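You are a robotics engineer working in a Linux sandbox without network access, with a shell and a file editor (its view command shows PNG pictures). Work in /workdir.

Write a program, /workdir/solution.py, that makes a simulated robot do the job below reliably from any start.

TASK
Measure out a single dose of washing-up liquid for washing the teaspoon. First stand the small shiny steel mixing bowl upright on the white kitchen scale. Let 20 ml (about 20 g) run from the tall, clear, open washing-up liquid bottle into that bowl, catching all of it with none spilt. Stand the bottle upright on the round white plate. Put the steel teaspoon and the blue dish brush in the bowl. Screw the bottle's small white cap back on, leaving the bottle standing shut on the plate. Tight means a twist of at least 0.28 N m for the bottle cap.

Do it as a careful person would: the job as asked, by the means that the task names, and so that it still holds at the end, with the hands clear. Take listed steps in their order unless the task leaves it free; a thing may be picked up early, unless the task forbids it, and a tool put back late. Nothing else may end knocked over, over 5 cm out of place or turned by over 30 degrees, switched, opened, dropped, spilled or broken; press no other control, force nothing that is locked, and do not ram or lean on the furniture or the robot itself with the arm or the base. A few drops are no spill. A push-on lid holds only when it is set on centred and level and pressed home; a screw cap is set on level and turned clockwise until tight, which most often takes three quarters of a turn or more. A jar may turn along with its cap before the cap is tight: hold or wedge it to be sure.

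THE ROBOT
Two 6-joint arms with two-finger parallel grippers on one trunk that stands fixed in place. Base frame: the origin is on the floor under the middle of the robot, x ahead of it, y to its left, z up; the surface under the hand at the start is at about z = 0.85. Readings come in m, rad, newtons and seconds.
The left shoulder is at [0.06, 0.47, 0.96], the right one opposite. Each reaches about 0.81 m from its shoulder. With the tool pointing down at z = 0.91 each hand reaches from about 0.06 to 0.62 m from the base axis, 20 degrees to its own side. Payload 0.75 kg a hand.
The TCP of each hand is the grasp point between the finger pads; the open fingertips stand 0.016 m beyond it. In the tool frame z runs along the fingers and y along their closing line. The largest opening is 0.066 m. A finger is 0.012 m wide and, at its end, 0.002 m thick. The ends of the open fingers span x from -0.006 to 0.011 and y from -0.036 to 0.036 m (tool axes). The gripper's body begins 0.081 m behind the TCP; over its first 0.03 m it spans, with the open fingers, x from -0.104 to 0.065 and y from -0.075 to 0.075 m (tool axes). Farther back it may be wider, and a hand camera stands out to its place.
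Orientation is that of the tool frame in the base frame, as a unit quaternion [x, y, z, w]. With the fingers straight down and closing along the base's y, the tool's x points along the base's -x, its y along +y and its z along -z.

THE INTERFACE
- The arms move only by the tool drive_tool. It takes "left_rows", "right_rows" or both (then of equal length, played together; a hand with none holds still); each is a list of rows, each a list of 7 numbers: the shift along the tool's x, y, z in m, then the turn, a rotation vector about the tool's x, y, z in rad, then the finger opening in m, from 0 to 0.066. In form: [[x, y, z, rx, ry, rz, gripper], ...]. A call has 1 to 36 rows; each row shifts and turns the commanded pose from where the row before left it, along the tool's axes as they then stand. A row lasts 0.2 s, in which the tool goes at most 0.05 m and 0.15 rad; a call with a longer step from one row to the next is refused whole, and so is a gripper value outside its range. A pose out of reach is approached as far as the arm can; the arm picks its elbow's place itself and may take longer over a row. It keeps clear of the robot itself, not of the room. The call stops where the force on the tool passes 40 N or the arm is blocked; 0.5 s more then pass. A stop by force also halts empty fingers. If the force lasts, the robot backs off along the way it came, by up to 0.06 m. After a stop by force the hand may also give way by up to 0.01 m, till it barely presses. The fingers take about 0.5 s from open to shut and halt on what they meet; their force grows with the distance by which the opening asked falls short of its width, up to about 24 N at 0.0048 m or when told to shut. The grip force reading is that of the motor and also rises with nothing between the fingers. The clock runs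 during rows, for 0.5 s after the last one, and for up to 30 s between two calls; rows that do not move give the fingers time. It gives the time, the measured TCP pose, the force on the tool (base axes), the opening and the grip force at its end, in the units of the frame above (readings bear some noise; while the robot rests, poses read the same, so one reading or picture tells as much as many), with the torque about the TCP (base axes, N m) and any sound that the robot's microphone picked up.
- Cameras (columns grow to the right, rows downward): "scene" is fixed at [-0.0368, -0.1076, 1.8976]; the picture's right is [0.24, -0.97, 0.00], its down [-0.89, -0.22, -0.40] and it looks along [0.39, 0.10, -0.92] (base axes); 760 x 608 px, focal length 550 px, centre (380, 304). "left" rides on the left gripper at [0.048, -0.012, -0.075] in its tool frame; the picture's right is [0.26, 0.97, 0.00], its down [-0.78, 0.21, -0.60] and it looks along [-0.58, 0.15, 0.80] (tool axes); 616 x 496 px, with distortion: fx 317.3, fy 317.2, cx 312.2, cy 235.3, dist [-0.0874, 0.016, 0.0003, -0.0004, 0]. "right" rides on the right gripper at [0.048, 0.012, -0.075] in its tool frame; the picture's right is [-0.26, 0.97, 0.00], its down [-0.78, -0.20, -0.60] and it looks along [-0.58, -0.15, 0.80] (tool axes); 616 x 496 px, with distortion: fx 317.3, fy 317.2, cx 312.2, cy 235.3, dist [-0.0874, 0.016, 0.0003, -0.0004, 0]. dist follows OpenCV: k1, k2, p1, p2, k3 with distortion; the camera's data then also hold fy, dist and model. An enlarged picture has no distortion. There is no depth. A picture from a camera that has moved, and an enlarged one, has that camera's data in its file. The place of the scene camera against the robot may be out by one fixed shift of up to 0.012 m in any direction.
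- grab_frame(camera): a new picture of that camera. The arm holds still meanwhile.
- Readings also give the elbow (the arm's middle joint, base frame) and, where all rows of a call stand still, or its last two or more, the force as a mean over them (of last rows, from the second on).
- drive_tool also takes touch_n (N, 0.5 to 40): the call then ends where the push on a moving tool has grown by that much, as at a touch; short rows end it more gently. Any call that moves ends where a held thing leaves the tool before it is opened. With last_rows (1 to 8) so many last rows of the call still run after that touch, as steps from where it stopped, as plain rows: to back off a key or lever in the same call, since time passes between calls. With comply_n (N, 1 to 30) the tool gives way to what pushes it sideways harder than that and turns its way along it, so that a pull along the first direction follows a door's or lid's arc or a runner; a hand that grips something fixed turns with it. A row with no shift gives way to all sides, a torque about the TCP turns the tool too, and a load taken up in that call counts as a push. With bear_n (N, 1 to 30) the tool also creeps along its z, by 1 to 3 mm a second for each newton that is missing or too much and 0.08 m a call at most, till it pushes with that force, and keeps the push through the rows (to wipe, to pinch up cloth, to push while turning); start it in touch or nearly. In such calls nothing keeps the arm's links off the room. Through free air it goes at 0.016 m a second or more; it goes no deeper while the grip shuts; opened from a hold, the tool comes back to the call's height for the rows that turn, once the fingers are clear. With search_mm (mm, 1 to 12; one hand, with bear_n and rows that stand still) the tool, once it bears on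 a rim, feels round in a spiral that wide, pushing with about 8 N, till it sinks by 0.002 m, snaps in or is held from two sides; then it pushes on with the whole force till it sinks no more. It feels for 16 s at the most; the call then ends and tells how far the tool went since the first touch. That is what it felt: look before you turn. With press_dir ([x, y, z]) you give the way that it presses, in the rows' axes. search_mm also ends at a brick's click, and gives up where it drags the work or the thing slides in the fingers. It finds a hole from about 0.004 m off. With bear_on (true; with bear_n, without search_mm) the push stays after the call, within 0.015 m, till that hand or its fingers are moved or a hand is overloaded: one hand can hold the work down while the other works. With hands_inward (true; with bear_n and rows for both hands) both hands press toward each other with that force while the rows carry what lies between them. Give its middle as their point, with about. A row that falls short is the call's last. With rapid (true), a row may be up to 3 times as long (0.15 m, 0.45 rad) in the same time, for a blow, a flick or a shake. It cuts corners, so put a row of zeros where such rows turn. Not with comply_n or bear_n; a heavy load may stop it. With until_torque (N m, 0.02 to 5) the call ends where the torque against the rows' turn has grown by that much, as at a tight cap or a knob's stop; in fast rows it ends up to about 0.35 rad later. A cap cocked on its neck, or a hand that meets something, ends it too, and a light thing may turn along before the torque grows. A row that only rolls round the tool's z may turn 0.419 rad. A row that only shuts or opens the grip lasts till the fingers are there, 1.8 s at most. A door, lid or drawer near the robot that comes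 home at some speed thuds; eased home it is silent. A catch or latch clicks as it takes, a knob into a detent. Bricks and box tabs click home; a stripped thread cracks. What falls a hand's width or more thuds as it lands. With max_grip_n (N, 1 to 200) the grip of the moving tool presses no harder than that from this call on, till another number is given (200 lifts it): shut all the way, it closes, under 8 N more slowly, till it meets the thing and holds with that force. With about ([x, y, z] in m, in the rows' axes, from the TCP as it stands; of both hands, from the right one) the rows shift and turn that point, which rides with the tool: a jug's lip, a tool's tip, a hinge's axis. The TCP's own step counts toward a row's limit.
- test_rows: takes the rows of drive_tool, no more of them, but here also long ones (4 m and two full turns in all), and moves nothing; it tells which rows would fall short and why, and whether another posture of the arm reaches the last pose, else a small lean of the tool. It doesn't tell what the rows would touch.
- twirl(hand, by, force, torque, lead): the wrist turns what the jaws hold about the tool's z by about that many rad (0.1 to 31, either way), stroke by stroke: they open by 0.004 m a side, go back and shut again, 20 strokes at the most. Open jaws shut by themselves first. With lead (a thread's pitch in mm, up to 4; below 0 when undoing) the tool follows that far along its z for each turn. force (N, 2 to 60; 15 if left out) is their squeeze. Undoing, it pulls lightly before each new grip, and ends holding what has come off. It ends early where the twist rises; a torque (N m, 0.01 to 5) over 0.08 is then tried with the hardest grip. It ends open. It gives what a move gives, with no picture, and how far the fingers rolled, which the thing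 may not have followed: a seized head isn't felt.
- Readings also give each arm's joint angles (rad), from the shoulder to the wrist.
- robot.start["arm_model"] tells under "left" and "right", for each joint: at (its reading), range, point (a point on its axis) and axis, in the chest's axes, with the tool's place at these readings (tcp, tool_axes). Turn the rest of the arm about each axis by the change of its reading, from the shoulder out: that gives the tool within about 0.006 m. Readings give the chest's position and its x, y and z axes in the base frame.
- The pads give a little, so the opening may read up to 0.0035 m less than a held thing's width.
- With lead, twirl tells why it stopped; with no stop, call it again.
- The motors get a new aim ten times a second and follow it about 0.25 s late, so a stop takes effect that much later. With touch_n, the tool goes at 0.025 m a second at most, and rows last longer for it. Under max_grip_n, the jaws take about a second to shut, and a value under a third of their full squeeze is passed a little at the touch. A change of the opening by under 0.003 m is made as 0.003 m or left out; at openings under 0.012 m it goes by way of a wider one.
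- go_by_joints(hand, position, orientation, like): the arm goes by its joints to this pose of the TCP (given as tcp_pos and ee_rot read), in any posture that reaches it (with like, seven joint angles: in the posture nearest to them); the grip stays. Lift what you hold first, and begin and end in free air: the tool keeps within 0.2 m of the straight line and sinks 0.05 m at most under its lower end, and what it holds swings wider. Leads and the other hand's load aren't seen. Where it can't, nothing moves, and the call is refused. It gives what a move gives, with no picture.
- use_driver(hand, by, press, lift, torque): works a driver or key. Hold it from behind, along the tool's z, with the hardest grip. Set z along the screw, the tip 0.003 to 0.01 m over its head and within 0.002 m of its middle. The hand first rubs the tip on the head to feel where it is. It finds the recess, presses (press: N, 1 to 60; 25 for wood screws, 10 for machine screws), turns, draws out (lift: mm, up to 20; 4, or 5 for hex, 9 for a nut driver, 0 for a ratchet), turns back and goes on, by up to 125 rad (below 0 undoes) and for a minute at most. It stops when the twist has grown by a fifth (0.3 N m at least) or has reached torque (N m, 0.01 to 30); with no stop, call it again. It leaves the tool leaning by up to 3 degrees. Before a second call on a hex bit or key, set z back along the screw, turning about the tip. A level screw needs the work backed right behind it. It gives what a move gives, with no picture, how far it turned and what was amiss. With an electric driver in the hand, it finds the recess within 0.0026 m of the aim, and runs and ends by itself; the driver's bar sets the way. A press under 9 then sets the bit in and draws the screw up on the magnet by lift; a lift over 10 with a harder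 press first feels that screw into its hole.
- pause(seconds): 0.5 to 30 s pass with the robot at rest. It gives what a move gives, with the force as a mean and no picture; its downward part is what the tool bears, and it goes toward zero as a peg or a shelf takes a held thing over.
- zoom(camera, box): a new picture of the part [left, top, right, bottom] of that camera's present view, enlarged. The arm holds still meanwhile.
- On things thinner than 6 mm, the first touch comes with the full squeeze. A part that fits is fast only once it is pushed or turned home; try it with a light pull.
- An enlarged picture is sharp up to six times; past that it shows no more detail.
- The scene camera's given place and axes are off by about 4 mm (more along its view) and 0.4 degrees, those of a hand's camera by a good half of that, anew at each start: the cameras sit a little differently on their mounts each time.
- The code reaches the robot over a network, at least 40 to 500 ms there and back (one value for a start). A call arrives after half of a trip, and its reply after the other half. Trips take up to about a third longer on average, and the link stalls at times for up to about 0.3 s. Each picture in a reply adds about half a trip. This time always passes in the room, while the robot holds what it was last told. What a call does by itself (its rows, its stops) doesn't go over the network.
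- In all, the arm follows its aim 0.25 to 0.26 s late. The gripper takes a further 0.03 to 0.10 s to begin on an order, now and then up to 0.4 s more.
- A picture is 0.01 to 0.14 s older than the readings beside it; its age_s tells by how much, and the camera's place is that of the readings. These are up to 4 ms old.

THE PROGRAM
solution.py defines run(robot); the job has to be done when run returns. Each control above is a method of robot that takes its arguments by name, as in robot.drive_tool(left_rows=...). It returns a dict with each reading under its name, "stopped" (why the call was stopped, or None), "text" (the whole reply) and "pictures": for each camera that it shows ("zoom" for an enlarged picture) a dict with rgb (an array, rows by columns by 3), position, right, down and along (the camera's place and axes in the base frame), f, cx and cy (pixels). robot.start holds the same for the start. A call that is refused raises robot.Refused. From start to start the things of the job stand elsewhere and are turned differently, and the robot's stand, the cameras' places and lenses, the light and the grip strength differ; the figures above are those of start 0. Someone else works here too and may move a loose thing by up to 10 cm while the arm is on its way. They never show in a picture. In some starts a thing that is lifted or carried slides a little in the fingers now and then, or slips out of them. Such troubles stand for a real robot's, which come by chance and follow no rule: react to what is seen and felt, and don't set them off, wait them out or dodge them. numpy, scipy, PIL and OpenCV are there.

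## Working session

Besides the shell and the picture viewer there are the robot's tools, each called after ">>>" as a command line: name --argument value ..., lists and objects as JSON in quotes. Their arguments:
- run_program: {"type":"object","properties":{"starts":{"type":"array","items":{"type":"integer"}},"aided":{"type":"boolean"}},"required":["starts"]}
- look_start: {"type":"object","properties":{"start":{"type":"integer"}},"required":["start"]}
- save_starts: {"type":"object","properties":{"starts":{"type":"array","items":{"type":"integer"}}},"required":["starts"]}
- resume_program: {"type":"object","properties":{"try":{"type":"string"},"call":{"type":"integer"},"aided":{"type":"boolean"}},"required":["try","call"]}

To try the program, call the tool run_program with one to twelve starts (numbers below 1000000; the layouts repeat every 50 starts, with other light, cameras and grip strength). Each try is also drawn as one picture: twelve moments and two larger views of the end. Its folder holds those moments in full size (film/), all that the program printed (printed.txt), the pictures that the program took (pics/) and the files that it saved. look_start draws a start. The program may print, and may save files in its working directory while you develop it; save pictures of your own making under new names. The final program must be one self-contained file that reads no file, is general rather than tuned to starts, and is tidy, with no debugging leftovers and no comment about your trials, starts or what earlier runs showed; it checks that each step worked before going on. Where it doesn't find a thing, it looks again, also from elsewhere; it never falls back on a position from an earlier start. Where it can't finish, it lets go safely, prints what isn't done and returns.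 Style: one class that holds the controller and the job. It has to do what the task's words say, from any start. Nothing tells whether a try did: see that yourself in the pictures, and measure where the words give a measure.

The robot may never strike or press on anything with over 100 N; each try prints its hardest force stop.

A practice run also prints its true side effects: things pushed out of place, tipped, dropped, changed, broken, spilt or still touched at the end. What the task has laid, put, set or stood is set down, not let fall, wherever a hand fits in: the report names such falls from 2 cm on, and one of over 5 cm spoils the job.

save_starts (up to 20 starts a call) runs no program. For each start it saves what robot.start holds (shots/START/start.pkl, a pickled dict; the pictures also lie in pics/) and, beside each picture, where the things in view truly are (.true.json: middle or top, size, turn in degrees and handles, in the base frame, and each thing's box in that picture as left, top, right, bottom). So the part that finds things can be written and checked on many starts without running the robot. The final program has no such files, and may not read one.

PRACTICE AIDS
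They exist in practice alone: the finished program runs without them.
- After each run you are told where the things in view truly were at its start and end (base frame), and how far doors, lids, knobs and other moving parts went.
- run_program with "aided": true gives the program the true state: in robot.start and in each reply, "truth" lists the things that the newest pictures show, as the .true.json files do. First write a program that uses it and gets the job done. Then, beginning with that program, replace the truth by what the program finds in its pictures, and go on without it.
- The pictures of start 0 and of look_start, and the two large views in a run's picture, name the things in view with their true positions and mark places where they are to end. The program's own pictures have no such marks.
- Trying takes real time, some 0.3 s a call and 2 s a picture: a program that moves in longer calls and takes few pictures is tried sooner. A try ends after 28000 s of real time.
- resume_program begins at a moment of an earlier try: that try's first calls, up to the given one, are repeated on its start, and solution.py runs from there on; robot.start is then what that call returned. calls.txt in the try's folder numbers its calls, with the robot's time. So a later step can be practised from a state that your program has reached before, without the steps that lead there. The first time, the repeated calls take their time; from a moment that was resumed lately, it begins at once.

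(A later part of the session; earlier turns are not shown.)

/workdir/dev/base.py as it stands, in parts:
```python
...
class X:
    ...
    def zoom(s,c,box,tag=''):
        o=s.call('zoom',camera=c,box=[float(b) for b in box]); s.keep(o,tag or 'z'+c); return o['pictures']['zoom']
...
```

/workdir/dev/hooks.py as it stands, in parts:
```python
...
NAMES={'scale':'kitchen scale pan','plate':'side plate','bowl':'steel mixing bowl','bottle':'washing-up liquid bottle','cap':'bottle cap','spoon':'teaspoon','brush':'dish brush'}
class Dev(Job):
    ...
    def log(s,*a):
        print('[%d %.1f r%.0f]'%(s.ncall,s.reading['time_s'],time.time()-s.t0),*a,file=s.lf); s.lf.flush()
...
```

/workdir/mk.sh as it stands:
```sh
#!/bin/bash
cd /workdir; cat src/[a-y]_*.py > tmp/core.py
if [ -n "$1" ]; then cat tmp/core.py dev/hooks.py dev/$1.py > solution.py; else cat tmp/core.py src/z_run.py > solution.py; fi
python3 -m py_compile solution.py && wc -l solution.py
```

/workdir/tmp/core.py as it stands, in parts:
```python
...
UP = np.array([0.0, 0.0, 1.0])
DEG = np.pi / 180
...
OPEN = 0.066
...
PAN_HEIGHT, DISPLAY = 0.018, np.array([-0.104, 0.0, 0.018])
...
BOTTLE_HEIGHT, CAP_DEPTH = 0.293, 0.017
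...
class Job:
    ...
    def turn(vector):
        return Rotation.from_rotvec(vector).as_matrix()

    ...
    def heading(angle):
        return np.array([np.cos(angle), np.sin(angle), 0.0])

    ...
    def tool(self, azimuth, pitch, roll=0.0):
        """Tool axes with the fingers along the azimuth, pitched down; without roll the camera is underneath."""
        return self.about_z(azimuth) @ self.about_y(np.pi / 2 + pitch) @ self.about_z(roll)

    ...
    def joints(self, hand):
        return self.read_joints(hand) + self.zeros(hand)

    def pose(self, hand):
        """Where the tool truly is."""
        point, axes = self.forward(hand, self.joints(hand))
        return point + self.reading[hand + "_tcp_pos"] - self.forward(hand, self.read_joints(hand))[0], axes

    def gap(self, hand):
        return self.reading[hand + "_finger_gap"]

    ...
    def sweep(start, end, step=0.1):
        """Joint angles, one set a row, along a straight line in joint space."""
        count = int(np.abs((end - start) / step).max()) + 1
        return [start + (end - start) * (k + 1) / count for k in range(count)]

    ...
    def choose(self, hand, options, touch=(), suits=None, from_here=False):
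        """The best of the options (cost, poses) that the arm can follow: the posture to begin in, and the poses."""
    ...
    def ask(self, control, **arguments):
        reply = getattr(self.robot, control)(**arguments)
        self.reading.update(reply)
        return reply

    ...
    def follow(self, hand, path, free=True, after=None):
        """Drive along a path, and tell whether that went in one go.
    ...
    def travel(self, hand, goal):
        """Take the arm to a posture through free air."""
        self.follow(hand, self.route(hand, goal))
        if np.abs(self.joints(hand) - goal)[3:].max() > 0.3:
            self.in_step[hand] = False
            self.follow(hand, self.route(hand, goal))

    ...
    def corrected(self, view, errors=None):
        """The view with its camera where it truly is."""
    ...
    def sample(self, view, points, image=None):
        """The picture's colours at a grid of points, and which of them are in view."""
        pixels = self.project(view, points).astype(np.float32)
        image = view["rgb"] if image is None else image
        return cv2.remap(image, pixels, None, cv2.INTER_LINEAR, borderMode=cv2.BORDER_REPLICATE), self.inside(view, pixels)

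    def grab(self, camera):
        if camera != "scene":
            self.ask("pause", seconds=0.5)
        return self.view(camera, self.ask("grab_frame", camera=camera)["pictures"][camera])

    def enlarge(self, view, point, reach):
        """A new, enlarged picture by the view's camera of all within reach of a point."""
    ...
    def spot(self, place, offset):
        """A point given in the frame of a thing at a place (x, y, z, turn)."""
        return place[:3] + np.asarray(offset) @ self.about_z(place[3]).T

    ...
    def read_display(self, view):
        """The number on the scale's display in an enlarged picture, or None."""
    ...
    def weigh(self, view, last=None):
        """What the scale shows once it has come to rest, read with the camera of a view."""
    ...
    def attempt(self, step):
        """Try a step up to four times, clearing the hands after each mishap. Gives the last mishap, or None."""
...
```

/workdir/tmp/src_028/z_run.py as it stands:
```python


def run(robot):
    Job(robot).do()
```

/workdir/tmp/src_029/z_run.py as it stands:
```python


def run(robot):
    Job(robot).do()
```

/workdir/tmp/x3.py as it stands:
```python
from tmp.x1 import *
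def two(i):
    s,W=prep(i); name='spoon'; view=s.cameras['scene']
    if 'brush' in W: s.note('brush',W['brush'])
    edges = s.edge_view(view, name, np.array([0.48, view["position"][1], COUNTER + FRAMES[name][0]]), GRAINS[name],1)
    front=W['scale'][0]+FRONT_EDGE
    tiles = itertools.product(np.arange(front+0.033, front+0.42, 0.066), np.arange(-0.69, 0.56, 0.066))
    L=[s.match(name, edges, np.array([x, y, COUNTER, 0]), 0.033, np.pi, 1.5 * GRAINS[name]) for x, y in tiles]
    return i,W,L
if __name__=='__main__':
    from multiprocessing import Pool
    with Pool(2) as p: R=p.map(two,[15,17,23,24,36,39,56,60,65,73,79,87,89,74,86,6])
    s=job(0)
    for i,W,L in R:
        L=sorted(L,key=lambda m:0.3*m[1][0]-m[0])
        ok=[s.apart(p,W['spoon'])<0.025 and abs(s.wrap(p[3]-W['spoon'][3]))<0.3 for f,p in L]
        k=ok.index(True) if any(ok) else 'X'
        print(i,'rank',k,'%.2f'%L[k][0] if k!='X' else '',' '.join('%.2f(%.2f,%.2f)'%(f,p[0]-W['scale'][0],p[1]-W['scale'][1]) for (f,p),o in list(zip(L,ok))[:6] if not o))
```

View /workdir/tmp/m.png

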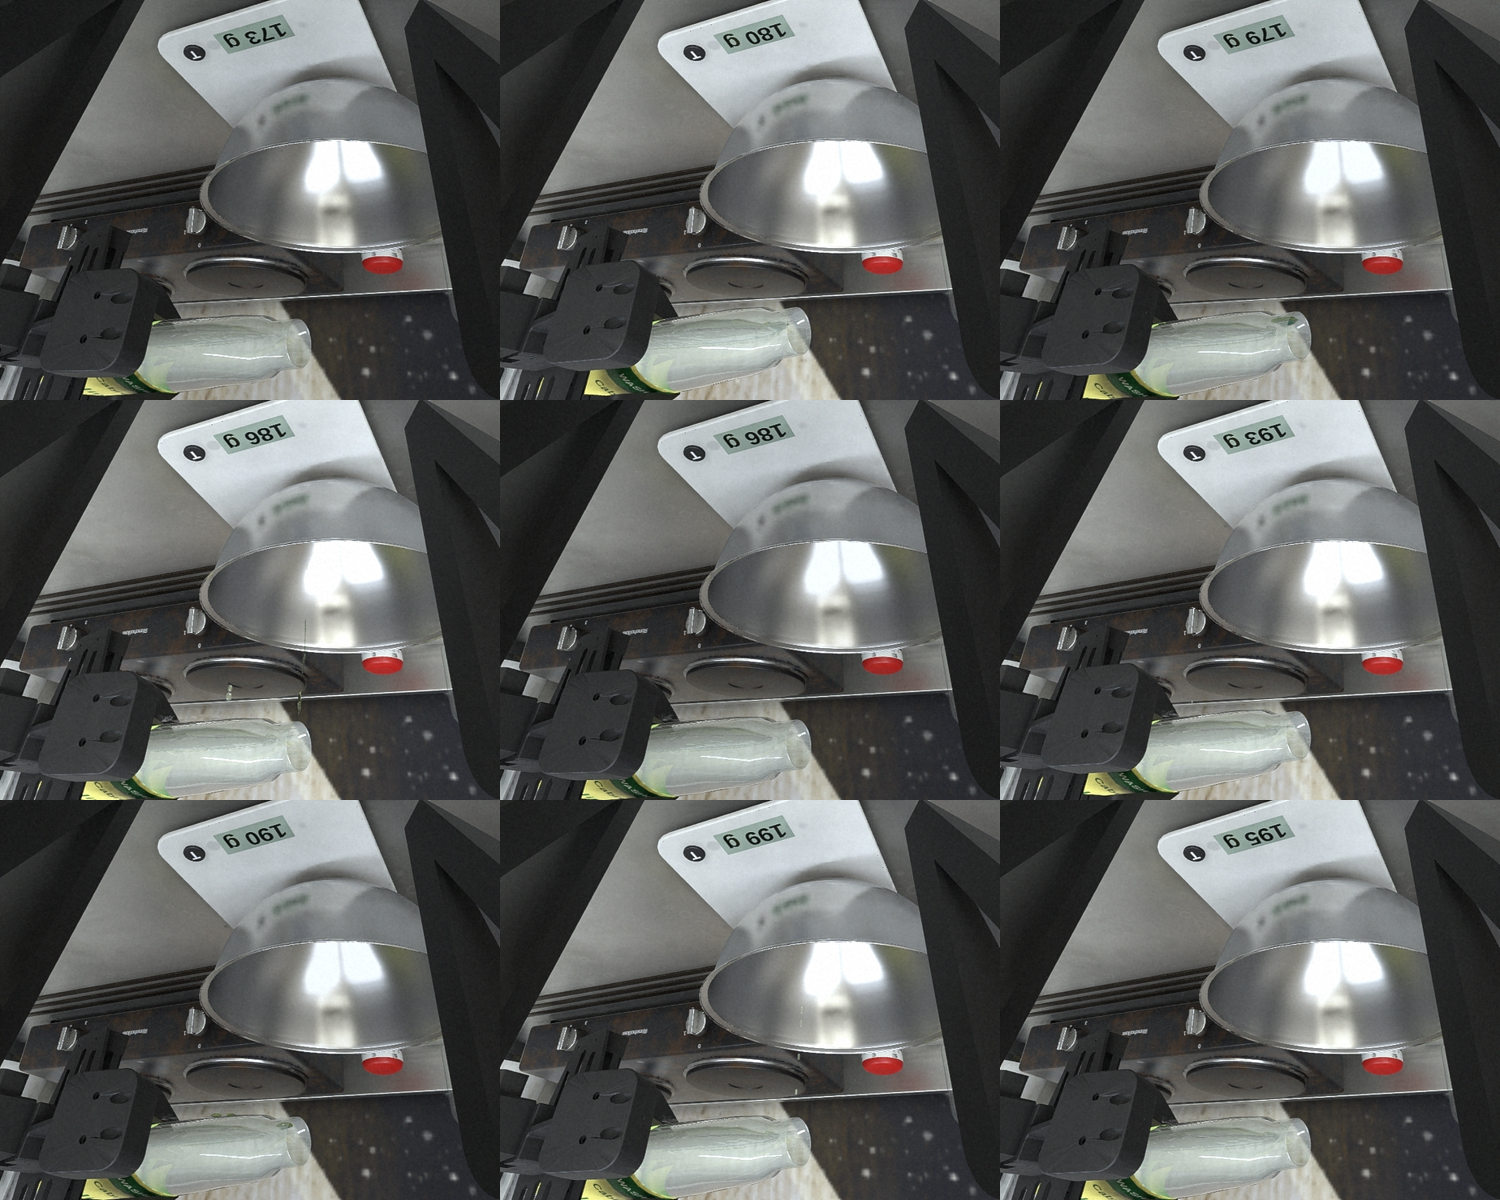

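```bash
cd /workdir && cat > dev/x10.py <<'EOF'
class Probe(Dev):
    def begin(s,level):
        s.nstep=1; s.skip=0; s.grip['right']=0; s.level=level; s.v=s.grab('left'); s.k=0
        s.log('TRUTH',s.now.get(NAMES['bottle'])); s.cmd=s.tilt()
    def tilt(s): return s.level-s.joints('right')[5]/DEG
    def go(s,*tilts):
        rows=[]
        for t in tilts: rows.append([0,0,0,0,0,-(t-s.cmd)*DEG,0]); s.cmd=t
        s.ask('drive_tool',right_rows=rows)
    def w(s):
        w=s.read_display(s.enlarge(s.v,s.spot(s.found['scale'],DISPLAY),0.04)); s.log('W',w,'tilt %.1f'%s.tilt()); return w
    def shot(s):
        from PIL import Image
        o=s.ask('zoom',camera='left',box=[120,290,370,492]); Image.fromarray(o['pictures']['zoom']['rgb']).save('my_%02d.png'%s.k); s.k+=1
        s.log('SHOT',s.k-1,(s.now.get(NAMES['bottle']) or {}).get('tilt'))
def run(robot):
    s=Probe(robot,'029_start128/state_prepare'); s.ask('pause',seconds=0.5); s.begin(96.26)
    for t in (92,93,94,95,96,97):
        s.go(t); s.w(); s.ask('pause',seconds=1); s.w(); s.shot(); s.ask('pause',seconds=1); w=s.w(); s.shot()
        if w and w>205: break
EOF
./mk.sh x10
```

```text
1799 solution.py
```

>>> resume_program --try "029_start128" --call 180 --aided true

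```text
start 128: the program ran to its end; ended at 384 s after 35 calls; force stops 0; side effects: dish soap tipped; dish soap is still touched; picture: runs/033_start128/film.png
truly, at the start (base frame, m): steel mixing bowl middle [0.51, 0.38, 0.9], turned -90.0 degrees; kitchen scale pan top [0.568, 0.17, 0.868], turned -90.0 degrees; washing-up liquid bottle middle [0.559, 0.023, 0.997], turned 129.0 degrees; side plate middle [0.389, -0.246, 0.86], turned -153.0 degrees; teaspoon middle [0.358, 0.054, 0.857], turned -68.0 degrees; dish brush middle [0.334, 0.266, 0.87], turned 107.0 degrees; wire brush middle [0.595, 0.519, 0.87], turned -86.0 degrees; faceted glass middle [0.62, -0.51, 0.895], turned -90.0 degrees
truly, at the end (base frame, m): steel mixing bowl middle [0.574, 0.196, 0.918], turned -84.0 degrees; washing-up liquid bottle middle [0.607, 0.029, 1.06], turned 16.0 degrees; side plate middle [0.389, -0.246, 0.86], turned -153.0 degrees; teaspoon middle [0.358, 0.054, 0.857], turned -68.0 degrees; dish brush middle [0.334, 0.266, 0.87], turned 107.0 degrees; left hot plate heat dial middle [0.733, -0.055, 0.893], turned to 210.0 degrees (shut 210.0, open 0.0); kitchen scale middle [0.55, 0.17, 0.859], turned -90.0 degrees; kitchen scale tare button middle [0.464, 0.115, 0.869], slid to -0.0 (shut 0.0, open 0.002); darkened flat skewer middle [0.672, -0.189, 0.851], turned -90.0 degrees; darkened flat skewer middle [0.693, -0.183, 0.851], turned -90.0 degrees; darkened flat skewer middle [0.714, -0.177, 0.851], turned -90.0 degrees; hot plate middle [0.875, -0.17, 0.892], turned -90.0 degrees; wire brush middle [0.595, 0.519, 0.87], turned -84.0 degrees; right hot plate heat dial middle [0.733, -0.285, 0.893], turned to 210.0 degrees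 (shut 210.0, open 0.0); timer dial middle [0.95, 0.14, 0.898], turned to 0.0 degrees (shut 0.0, open 355.0); kitchen timer middle [0.95, 0.14, 0.867], turned -82.0 degrees
truly, parts that move: left hot plate heat dial turns from 210 (shut) to 0 (open) degrees: 210 at the start, 210 to 210 on the way, 210 at the end; kitchen scale tare button slides from 0 (shut) to 2 (open) mm: -0 at the start, -0 to -0 on the way, -0 at the end; right hot plate heat dial turns from 210 (shut) to 0 (open) degrees: 210 at the start, 210 to 210 on the way, 210 at the end; timer dial turns from 0 (shut) to 355 (open) degrees: 0 at the start, 0 to 0 on the way, 0 at the end
```

```bash
cd /workdir; cut -c1-260 runs/033_start128/log.txt; cat > tmp/v1.py <<'EOF'
from PIL import Image
import glob,sys
fs=sorted(glob.glob('runs/'+sys.argv[1]+'/my_*.png'))
n=4
m=Image.new('RGB',(400*n,322*((len(fs)+n-1)//n)))
for i,f in enumerate(fs): m.paste(Image.open(f).rotate(180).resize((400,322)),(i%n*400,i//n*322))
m.save('tmp/m.png')
EOF
./py tmp/v1.py 033_start128
```

```text
[106 349.6 r7] TRUTH {'name': 'washing-up liquid bottle', 'centre': [0.607, 0.029, 1.055], 'size': [0.086, 0.044, 0.293], 'yaw': 15.0, 'tilt': 91, 'foot_top_z': [1.027, 1.083]}
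[108 351.4 r17] W 173 tilt 91.7
[110 353.9 r35] W 174 tilt 91.9
[111 353.9 r38] SHOT 0 94
[113 357.2 r42] W 174 tilt 91.9
[114 357.2 r44] SHOT 1 94
[116 359.7 r55] W 174 tilt 93.2
[118 362.2 r83] W 180 tilt 93.2
[119 362.2 r86] SHOT 2 96
[121 365.5 r91] W 180 tilt 93.2
[122 365.5 r93] SHOT 3 96
[124 367.9 r106] W 183 tilt 94.1
[126 370.5 r135] W 190 tilt 94.1
[127 370.5 r137] SHOT 4 96
[129 373.9 r142] W 190 tilt 94.1
[130 373.9 r144] SHOT 5 96
[132 376.4 r158] W 198 tilt 95.3
[134 378.9 r203] W 215 tilt 95.4
[135 378.9 r212] SHOT 6 97
[137 382.1 r217] W 212 tilt 95.4
[138 382.1 r219] SHOT 7 97
```

View /workdir/tmp/m.png

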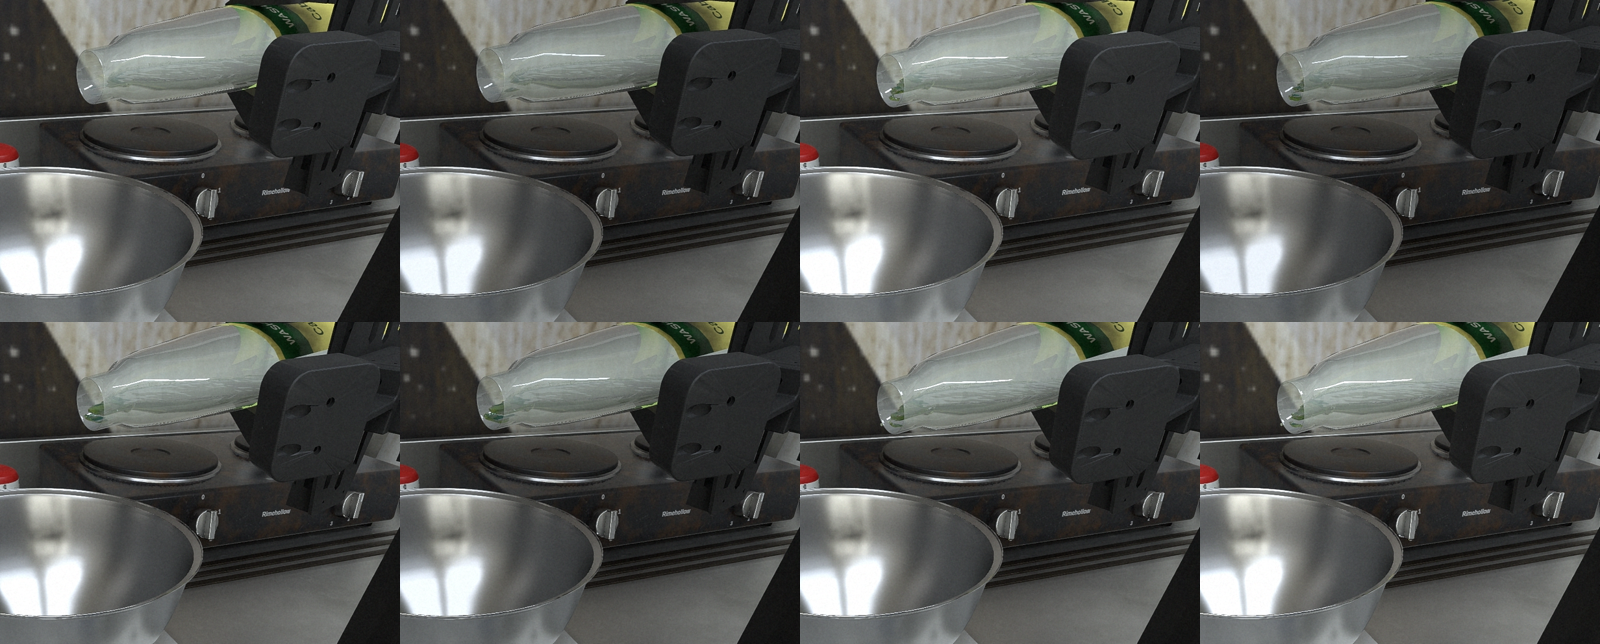

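```bash
cd /workdir && cat > dev/x11.py <<'EOF'
def run(robot):
    from PIL import Image
    o=robot.zoom(camera='left',box=[100,200,460,490]); Image.fromarray(o['pictures']['zoom']['rgb']).save('my_0.png')
EOF
./mk.sh x11
```

```text
1782 solution.py
```

>>> resume_program --try "029_start128" --call 198

```text
start 128: the program ran to its end; ended at 378 s after 1 calls; force stops 0; side effects: dish soap tipped; spilled 18 ml or g; dish soap is still touched; something was spilt; picture: runs/034_start128/film.png
truly, at the start (base frame, m): steel mixing bowl middle [0.51, 0.38, 0.9], turned -90.0 degrees; kitchen scale pan top [0.568, 0.17, 0.868], turned -90.0 degrees; washing-up liquid bottle middle [0.559, 0.023, 0.997], turned 129.0 degrees; side plate middle [0.389, -0.246, 0.86], turned -153.0 degrees; teaspoon middle [0.358, 0.054, 0.857], turned -68.0 degrees; dish brush middle [0.334, 0.266, 0.87], turned 107.0 degrees; wire brush middle [0.595, 0.519, 0.87], turned -86.0 degrees; faceted glass middle [0.62, -0.51, 0.895], turned -90.0 degrees
truly, at the end (base frame, m): steel mixing bowl middle [0.574, 0.196, 0.918], turned -84.0 degrees; washing-up liquid bottle middle [0.607, 0.029, 1.057], turned 15.0 degrees; side plate middle [0.389, -0.246, 0.86], turned -153.0 degrees; teaspoon middle [0.358, 0.054, 0.857], turned -68.0 degrees; dish brush middle [0.334, 0.266, 0.87], turned 107.0 degrees; left hot plate heat dial middle [0.733, -0.055, 0.893], turned to 210.0 degrees (shut 210.0, open 0.0); kitchen scale middle [0.55, 0.17, 0.859], turned -90.0 degrees; kitchen scale tare button middle [0.464, 0.115, 0.869], slid to -0.0 (shut 0.0, open 0.002); darkened flat skewer middle [0.672, -0.189, 0.851], turned -90.0 degrees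; darkened flat skewer middle [0.693, -0.183, 0.851], turned -90.0 degrees; darkened flat skewer middle [0.714, -0.177, 0.851], turned -90.0 degrees; hot plate middle [0.875, -0.17, 0.892], turned -90.0 degrees; wire brush middle [0.595, 0.519, 0.87], turned -84.0 degrees; right hot plate heat dial middle [0.733, -0.285, 0.893], turned to 210.0 degrees (shut 210.0, open 0.0); timer dial middle [0.95, 0.14, 0.898], turned to 0.0 degrees (shut 0.0, open 355.0); kitchen timer middle [0.95, 0.14, 0.867], turned -82.0 degrees
truly, parts that move: left hot plate heat dial turns from 210 (shut) to 0 (open) degrees: 210 at the start, 210 to 210 on the way, 210 at the end; kitchen scale tare button slides from 0 (shut) to 2 (open) mm: -0 at the start, -0 to -0 on the way, -0 at the end; right hot plate heat dial turns from 210 (shut) to 0 (open) degrees: 210 at the start, 210 to 210 on the way, 210 at the end; timer dial turns from 0 (shut) to 355 (open) degrees: 0 at the start, 0 to 0 on the way, 0 at the end
```

>>> resume_program --try "029_start128" --call 204

```text
start 128: the program ran to its end; ended at 388 s after 1 calls; force stops 0; side effects: dish soap tipped; dish soap is still touched; something was spilt; picture: runs/035_start128/film.png
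truly, at the start (base frame, m): steel mixing bowl middle [0.51, 0.38, 0.9], turned -90.0 degrees; kitchen scale pan top [0.568, 0.17, 0.868], turned -90.0 degrees; washing-up liquid bottle middle [0.559, 0.023, 0.997], turned 129.0 degrees; side plate middle [0.389, -0.246, 0.86], turned -153.0 degrees; teaspoon middle [0.358, 0.054, 0.857], turned -68.0 degrees; dish brush middle [0.334, 0.266, 0.87], turned 107.0 degrees; wire brush middle [0.595, 0.519, 0.87], turned -86.0 degrees; faceted glass middle [0.62, -0.51, 0.895], turned -90.0 degrees
truly, at the end (base frame, m): steel mixing bowl middle [0.574, 0.196, 0.918], turned -84.0 degrees; washing-up liquid bottle middle [0.607, 0.028, 1.058], turned 15.0 degrees; side plate middle [0.389, -0.246, 0.86], turned -153.0 degrees; teaspoon middle [0.358, 0.054, 0.857], turned -68.0 degrees; dish brush middle [0.334, 0.266, 0.87], turned 107.0 degrees; left hot plate heat dial middle [0.733, -0.055, 0.893], turned to 210.0 degrees (shut 210.0, open 0.0); kitchen scale middle [0.55, 0.17, 0.859], turned -90.0 degrees; kitchen scale tare button middle [0.464, 0.115, 0.869], slid to -0.0 (shut 0.0, open 0.002); darkened flat skewer middle [0.672, -0.189, 0.851], turned -90.0 degrees; darkened flat skewer middle [0.693, -0.183, 0.851], turned -90.0 degrees; darkened flat skewer middle [0.714, -0.177, 0.851], turned -90.0 degrees; hot plate middle [0.875, -0.17, 0.892], turned -90.0 degrees; wire brush middle [0.595, 0.519, 0.87], turned -84.0 degrees; right hot plate heat dial middle [0.733, -0.285, 0.893], turned to 210.0 degrees (shut 210.0, open 0.0); timer dial middle [0.95, 0.14, 0.898], turned to 0.0 degrees (shut 0.0, open 355.0); kitchen timer middle [0.95, 0.14, 0.867], turned -82.0 degrees
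truly, parts that move: left hot plate heat dial turns from 210 (shut) to 0 (open) degrees: 210 at the start, 210 to 210 on the way, 210 at the end; kitchen scale tare button slides from 0 (shut) to 2 (open) mm: -0 at the start, -0 to -0 on the way, -0 at the end; right hot plate heat dial turns from 210 (shut) to 0 (open) degrees: 210 at the start, 210 to 210 on the way, 210 at the end; timer dial turns from 0 (shut) to 355 (open) degrees: 0 at the start, 0 to 0 on the way, 0 at the end
```

```bash
cd /workdir; cat > tmp/v2.py <<'EOF'
from PIL import Image
m=Image.new('RGB',(1500,1050))
for i,f in enumerate(['runs/034_start128/my_0.png','runs/035_start128/my_0.png']): m.paste(Image.open(f).resize((750,604),Image.BICUBIC),(i*750,0))
m.paste(Image.open('runs/030_start128/my_a_left.png').crop((100,200,460,490)).resize((550,443),Image.BICUBIC),(0,606))
m.save('tmp/m.png')
EOF
./py tmp/v2.py
```

```text
(no output)
```

View /workdir/tmp/m.png

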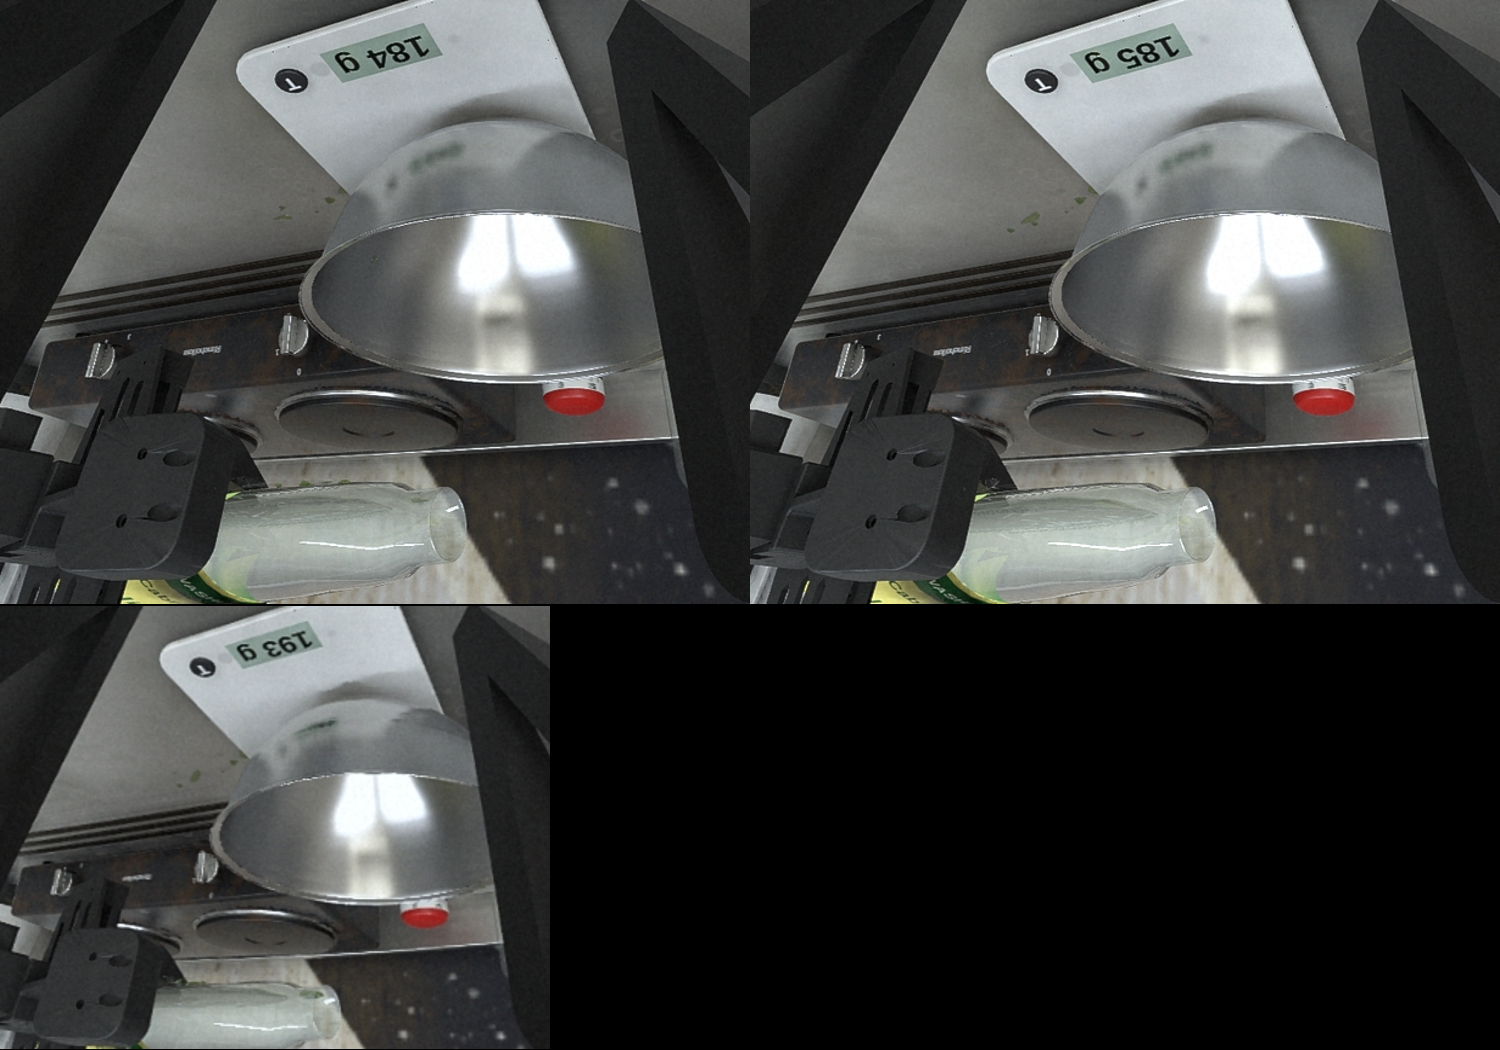

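```bash
cd /workdir && ls dev/ ; ls runs | awk -F_ '{print $1}' | uniq -c | awk '{printf "%s:%s ",$2,$1}'; echo; for r in runs/00[1-9]_* runs/01[0-2]_*; do echo -n "$r "; ls $r | grep -v "^v[0-9]" | tr '\n' ' ' | cut -c1-100; echo; done 2>/dev/null | head -40
```

```text
base.py
cal.py
cases.py
e1.py
e2.py
e3.py
e4.py
e5.py
e6.py
hooks.py
mock.py
off.py
recal.py
reg.py
rv.py
vis.py
why.py
x1.py
x10.py
x11.py
x2.py
x3.py
x4.py
x5.py
x6.py
x7.py
x8.py
x9.py
003:1 004:1 005:1 006:1 007:3 008:1 009:1 010:1 011:1 012:1 013:1 014:1 015:1 016:1 017:4 018:10 021:10 022:12 023:12 024:12 025:12 026:12 027:1 028:1 029:12 030:1 031:1 032:1 033:1 034:1 035:1 
runs/003_start0 000_bottle.pkl 001_cap.pkl 002_scale.pkl 003_spoon.pkl 004_brush.pkl 005_right.pkl 006_scene.pkl 007

runs/004_start0 000_left.pkl 001_left.pkl 002_left.pkl 003_scene.pkl 004_left.pkl 005_scene.pkl 006_scene.pkl 007_zs

runs/005_start22 000_left.pkl 001_left.pkl 002_left.pkl 003_left.pkl 004_left.pkl 005_left.pkl 006_left.pkl 007_left.

runs/006_start22 000_scene.pkl 001_right.pkl 002_zscene.pkl 003_right.pkl 004_zscene.pkl 005_right.pkl 006_right.pkl 

runs/007_start2 film film.png pics printed.txt solution.py start.pkl 

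runs/007_start28 000_map.pkl 001_map.pkl 002_right.pkl 003_right.pkl 004_right.pkl 005_right.pkl 006_right.pkl 007_ri

runs/007_start30 000_right.pkl 001_right.pkl 002_right.pkl 003_right.pkl 004_right.pkl 005_right.pkl 006_right.pkl 00

runs/008_start2 calls.txt film film.png log.pkl pics printed.txt solution.py 

runs/009_start5 calls.txt film film.png log.txt pics printed.txt solution.py state_cal.pkl 

runs/010_start5 calls.txt film film.png log.txt pics printed.txt solution.py state_cal.pkl state_plate.pkl 

runs/011_start5 calls.txt film film.png printed.txt solution.py 

runs/012_start5 calls.txt film film.png log.txt pics printed.txt solution.py state_hover.pkl state_plate.pkl 
```

```bash
cd /workdir && for r in 012 013 014 015 016; do echo "== $r"; cat runs/${r}_*/printed.txt | cut -c1-200 | head -8; grep -i "weigh\|tilt\|W " runs/${r}_*/log.txt | cut -c1-130 | head -30; done; head -50 dev/x3.py | cut -c1-170
```

```text
== 012
[54 104.8 r8] cap {'name': 'bottle cap', 'centre': [0.57, -0.18, 0.872], 'size': [0.033, 0.033, 0.044], 'yaw': -90.0, 'tilt': 0, '
[66 114.2 r21] TRUTH {'name': 'bottle cap', 'centre': [0.567, -0.179, 0.925], 'yaw': -89.0, 'tilt': 4, 'foot_top_z': [0.901, 0.948
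[79 129.3 r40] cap {'name': 'bottle cap', 'centre': [0.441, -0.491, 0.872], 'size': [0.033, 0.033, 0.044], 'yaw': -136.0, 'tilt': 
[80 129.3 r41] TRUTH {'name': 'washing-up liquid bottle', 'centre': [0.475, -0.071, 0.997], 'yaw': 12.0, 'tilt': 0, 'foot_top_z': 
[100 160.1 r76] TRUTH {'name': 'washing-up liquid bottle', 'centre': [0.374, -0.277, 1.003], 'yaw': 51.0, 'tilt': 0, 'foot_top_z':
[105 167.8 r84] cap {'name': 'bottle cap', 'centre': [0.441, -0.491, 0.872], 'size': [0.033, 0.033, 0.044], 'yaw': -136.0, 'tilt':
[118 178.9 r98] TRUTH {'name': 'bottle cap', 'centre': [0.441, -0.492, 0.932], 'yaw': -136.0, 'tilt': 0, 'foot_top_z': [0.91, 0.95
[126 185.6 r113] TRUTH {'name': 'washing-up liquid bottle', 'centre': [0.374, -0.277, 1.003], 'yaw': 51.0, 'tilt': 0, 'foot_top_z'
[128 187.8 r115] TRUTH {'name': 'bottle cap', 'centre': [0.375, -0.276, 1.192], 'yaw': -105.0, 'tilt': 0, 'foot_top_z': [1.17, 1.2
== 013
[146 206.9 r28]    call drive_tool {'bear_n': 10, 'until_torque': 0.45} stopped: None | right joints allow a turn about the tool's
[149 210.0 r32]    call drive_tool {'bear_n': 10, 'until_torque': 0.45} stopped: None | right joints allow a turn about the tool's
[152 213.1 r39]    call drive_tool {'bear_n': 10, 'until_torque': 0.45} stopped: None | right joints allow a turn about the tool's
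[155 216.2 r44]    call drive_tool {'bear_n': 10, 'until_torque': 0.45} stopped: None | right joints allow a turn about the tool's
[158 219.3 r51]    call drive_tool {'bear_n': 10, 'until_torque': 0.45} stopped: None | right joints allow a turn about the tool's
[161 222.4 r57]    call drive_tool {'bear_n': 10, 'until_torque': 0.45} stopped: None | right joints allow a turn about the tool's
[164 225.5 r63]    call drive_tool {'bear_n': 10, 'until_torque': 0.45} stopped: None | right joints allow a turn about the tool's
== 014
[190 237.4 r68]    call drive_tool {'bear_n': 6, 'until_torque': 0.45} stopped: None | right joints allow a turn about the tool's 
[193 240.5 r73]    call drive_tool {'bear_n': 6, 'until_torque': 0.45} stopped: None | right joints allow a turn about the tool's 
[196 243.6 r78]    call drive_tool {'bear_n': 6, 'until_torque': 0.45} stopped: None | right joints allow a turn about the tool's 
[199 246.7 r83]    call drive_tool {'bear_n': 6, 'until_torque': 0.45} stopped: None | right joints allow a turn about the tool's 
[202 249.8 r87]    call drive_tool {'bear_n': 6, 'until_torque': 0.45} stopped: None | right joints allow a turn about the tool's 
[205 252.9 r91]    call drive_tool {'bear_n': 6, 'until_torque': 0.45} stopped: None | right joints allow a turn about the tool's 
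[208 256.0 r95]    call drive_tool {'bear_n': 6, 'until_torque': 0.45} stopped: None | right joints allow a turn about the tool's 
== 015
[217 267.7 r12]    call drive_tool {'bear_n': 12, 'bear_on': True} stopped: None | right joints allow a turn about the tool's z of
[220 270.5 r16]    call drive_tool {'bear_n': 12, 'bear_on': True} stopped: None | right joints allow a turn about the tool's z of
[223 273.2 r19]    call drive_tool {'bear_n': 12, 'bear_on': True} stopped: None | right joints allow a turn about the tool's z of
[226 275.9 r23]    call drive_tool {'bear_n': 12, 'bear_on': True} stopped: None | right joints allow a turn about the tool's z of
[229 279.6 r28]    call drive_tool {'bear_n': 20, 'bear_on': True} stopped: stopped in row 10 (right hand): the force on the tool 
[232 282.3 r32]    call drive_tool {'bear_n': 20, 'bear_on': True} stopped: None | right joints allow a turn about the tool's z of
[235 284.9 r36]    call drive_tool {'bear_n': 20, 'bear_on': True} stopped: None | right joints allow a turn about the tool's z of
[238 287.6 r40]    call drive_tool {'bear_n': 20, 'bear_on': True} stopped: None | right joints allow a turn about the tool's z of
[241 289.9 r43]    call drive_tool {'bear_n': 30, 'bear_on': True} stopped: stopped in row 3 (right hand): the force on the tool p
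[244 292.9 r48]    call drive_tool {'bear_n': 30, 'bear_on': True} stopped: stopped in row 5 (right hand): the force on the tool p
== 016
[265 346.9 r124]    call twirl {'hand': 'right', 'by': 1.5, 'torque': 0.4, 'lead': 3.7, 'force': 30} stopped: the force on the too
def lower(s,h,p,R,above,below,step=0.004,lag=0.0045):
    s.move(h,(p+above*UP,R),step=0.01)
    for d in np.arange(above-step,-below-1e-6,-step):
        s.move(h,(p+d*UP,R),free=False)
        if s.pose(h)[0][2]-(p[2]+d)>lag: return True
    return False
def run(robot):
    s=Dev(robot,'010_start5/state_cal'); B='washing-up liquid bottle'; h='right'
    s.obstacles['shoulders']=[(x,y,0.08,z+0.03) for x,y,z in SHOULDER.values()]
    cap=np.array(s.T('kitchen scale pan')['top'])+[0,-0.3,0]
    az=s.bearing(cap-SHOULDER[h]); R=s.tool(az+0.3,72*DEG); p=s.at_height(cap,0.869)
    s.log('clear',s.clearance(h,[s.postures(h,p,R)[0]],['counter']))
    s.travel(h,s.postures(h,p+0.06*UP,R)[0],0.002); s.look(h); s.log('cap',s.truth.get('bottle cap')); s.enlarge(s.sc,cap,0.08)
    s.move(h,(p,R),step=0.01,within=0.001); s.grab(h); s.fingers(h,0); s.grab(h); s.move(h,(p+0.05*UP,R)); s.tr('bottle cap',h)
    cap=np.array([0.44,-0.49,0.869]); R=s.tool(0,72*DEG); p=cap
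    s.move(h,(p+0.04*UP,R)); s.look(h); s.log('touch',lower(s,h,p,R,0.006,0.008,0.002,0.002)); s.fingers(h,OPEN); s.move(h,(p+0.07*UP,R)); s.look(h); s.log('cap',s.truth.
    for i in range(1):
        t=s.tr(B); c=np.array(t['centre']); rad=s.bearing(c-SHOULDER[h]); az=rad+s.wrap(t['yaw']*DEG-rad,np.pi)
        R=s.tool(az,0); p=s.at_height(c,1.0)+0.004*R[:,2]
        s.obstacles['bottle']=[(c[0]+k*np.cos(az),c[1]+k*np.sin(az),0.023,1.145) for k in (-.02,0,.02)]
        s.travel(h,[q for q in s.postures(h,p-0.1*R[:,2],R) if q[4]<0][0],0.002)
    s.move(h,(p,R),step=0.012,within=0.0015); s.fingers(h,0)
    s.move(h,(p+0.05*UP,R),step=0.012); del s.obstacles['bottle']
    pl=np.array(s.T('side plate')['centre']); az=s.bearing(pl-SHOULDER[h])+20*DEG; R=s.tool(az,0); p=s.at_height(pl,1.005)+0.004*R[:,2]
    s.move(h,(p+0.05*UP,R),step=0.015)
    s.log('touch',lower(s,h,p,R,0.008,0.016))
    s.fingers(h,OPEN); s.move(h,(p-0.11*R[:,2],R),step=0.015); t=s.tr(B); c=np.array(t['centre'])
    s.obstacles['bottle']=[(c[0]+k*np.cos(az),c[1]+k*np.sin(az),0.023,1.15) for k in (-.02,0,.02)]
    s.save('plate')
    cap=np.array(s.truth['bottle cap']['centre']); R=s.tool(0,90*DEG); p=s.at_height(cap,0.869)
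    s.travel(h,s.postures(h,p+0.06*UP,R)[0],0.002); s.look(h); s.log('cap',s.truth.get('bottle cap'))
    s.move(h,(p,R),step=0.01,within=0.001); s.fingers(h,0); s.grab(h); s.move(h,(p+0.06*UP,R)); s.tr('bottle cap',h)
    az=s.bearing(c-SHOULDER[h]); R=s.tool(az,90*DEG); p=s.at_height(c,t['foot_top_z'][1]+0.019)
    s.travel(h,s.postures(h,p+0.02*UP,R)[0],0.001); v=s.look(h); s.enlarge(v,p-0.01*UP,0.05); s.enlarge(s.sc,p,0.06); s.tr(B); s.tr('bottle cap',h)
    s.save('hover')
```

```bash
cd /workdir && cat > dev/x12.py <<'EOF'
class Probe(Dev):
    def watch_scale(self):
        def stations():
            for side in (38, 25, 50, 10):
                toward = self.found["scale"][3] - side * DEG
                point = self.spot(self.found["scale"], DISPLAY) - 0.18 * self.heading(toward) + 0.15 * UP
                yield 0.01 * abs(side - 38), [(point, self.tool(toward, 68 * DEG))]
        self.grip["left"] = OPEN
        self.travel("left", self.choose("left", stations())[0])
        return self.grab("left")
    def shot(s,view,tag,tilt,gained):
        from PIL import Image
        p,R=s.pose('right'); _,off,turn=s.held['right']; base=p+R@off; up=R@turn[:,2]; mouth=base+BOTTLE_HEIGHT*up
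        v=s.enlarge(view,mouth-0.06*up,0.075)
        r,c=np.mgrid[-30:70,-25:215]*0.0006
        P=mouth-c[...,None]*up-r[...,None]*UP
        im=s.sample(s.corrected(v),P)[0].copy(); t=(s.now.get(NAMES['bottle']) or {})
        cv2.putText(im,'%s %.1f %s +%d'%(tag,tilt/DEG,t.get('tilt'),gained),(2,96),0,0.42,(255,255,0),1)
        s.k=getattr(s,'k',0)+1; Image.fromarray(im).save('my_%02d_%s.png'%(s.k,tag))
        s.log('DIP',tag,'%.2f'%(tilt/DEG),'gained',gained,'rest %.2f'%((s.level-s.joints('right')[5])/DEG),'true',t.get('tilt'),t.get('foot_top_z'),'gap',s.gap('right'))
    def dips(self,view,tag,tilt,back,gain,weight,goal,running):
        while weight < goal and tilt < 117 * DEG:
            dip, rest = (np.r_[self.joints("right")[:5], self.level - angle] for angle in (tilt, tilt - back * DEG))
            self.follow("right", self.sweep(self.joints("right"), dip, 0.09) + [dip] * 2 + [rest] * 4, free=False)
            gained = self.weigh(view, None if running else weight) - weight
            if running or gained: self.shot(view,tag,tilt,gained)
            weight += gained
            flow = max(gained, 0) + (3 if gained > 0 and not running else 0)
            wanted = np.clip((goal - weight) / 2.2, 1, 3.5)
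            last=tilt
            tilt += DEG * (gain * (wanted ** 0.67 - flow ** 0.67) + 0.04 * gained)
            running |= gained > 0
        return last,weight
    def pour(self, view, tilt):
        self.level, weight = self.joints("right")[5] + tilt, self.weigh(view)
        tilt,weight=self.dips(view,'A',tilt+12*DEG,7,0.6,weight,weight+20,False)
        tilt,weight=self.dips(view,'B',tilt-1.0*DEG,4,0.5,weight,weight+20,True)
        tilt-=3.5*DEG; goal=weight+15; run=False
        for k in range(14):
            self.follow("right",[np.r_[self.joints("right")[:5], self.level - tilt]],free=False) if k==0 else self.ask('drive_tool',right_rows=[[0,0,0,0,0,-step*DEG,0]])
            self.ask('pause',seconds=1)
            gained=self.weigh(view)-weight; weight+=gained; self.shot(view,'C',tilt,gained); run|=gained>0
            step=0.2 if run else 0.5; tilt+=step*DEG
            if weight>=goal: break
        self.in_step['right']=False
    def do(s):
        for step in (s.survey,s.stand_bowl,s.prepare,s.dose,s.stand_bottle): s.attempt(step)
        from PIL import Image
        Image.fromarray(s.enlarge(s.cameras['scene'],s.found['bowl'][:3]+[0.03,-0.15,0],0.17)['rgb']).save('end.png')
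        print('g',s.weight,' '.join(s.notes)[:200])
def run(robot):
    Probe(robot).do()
EOF
./mk.sh x12
```

```text
1831 solution.py
```

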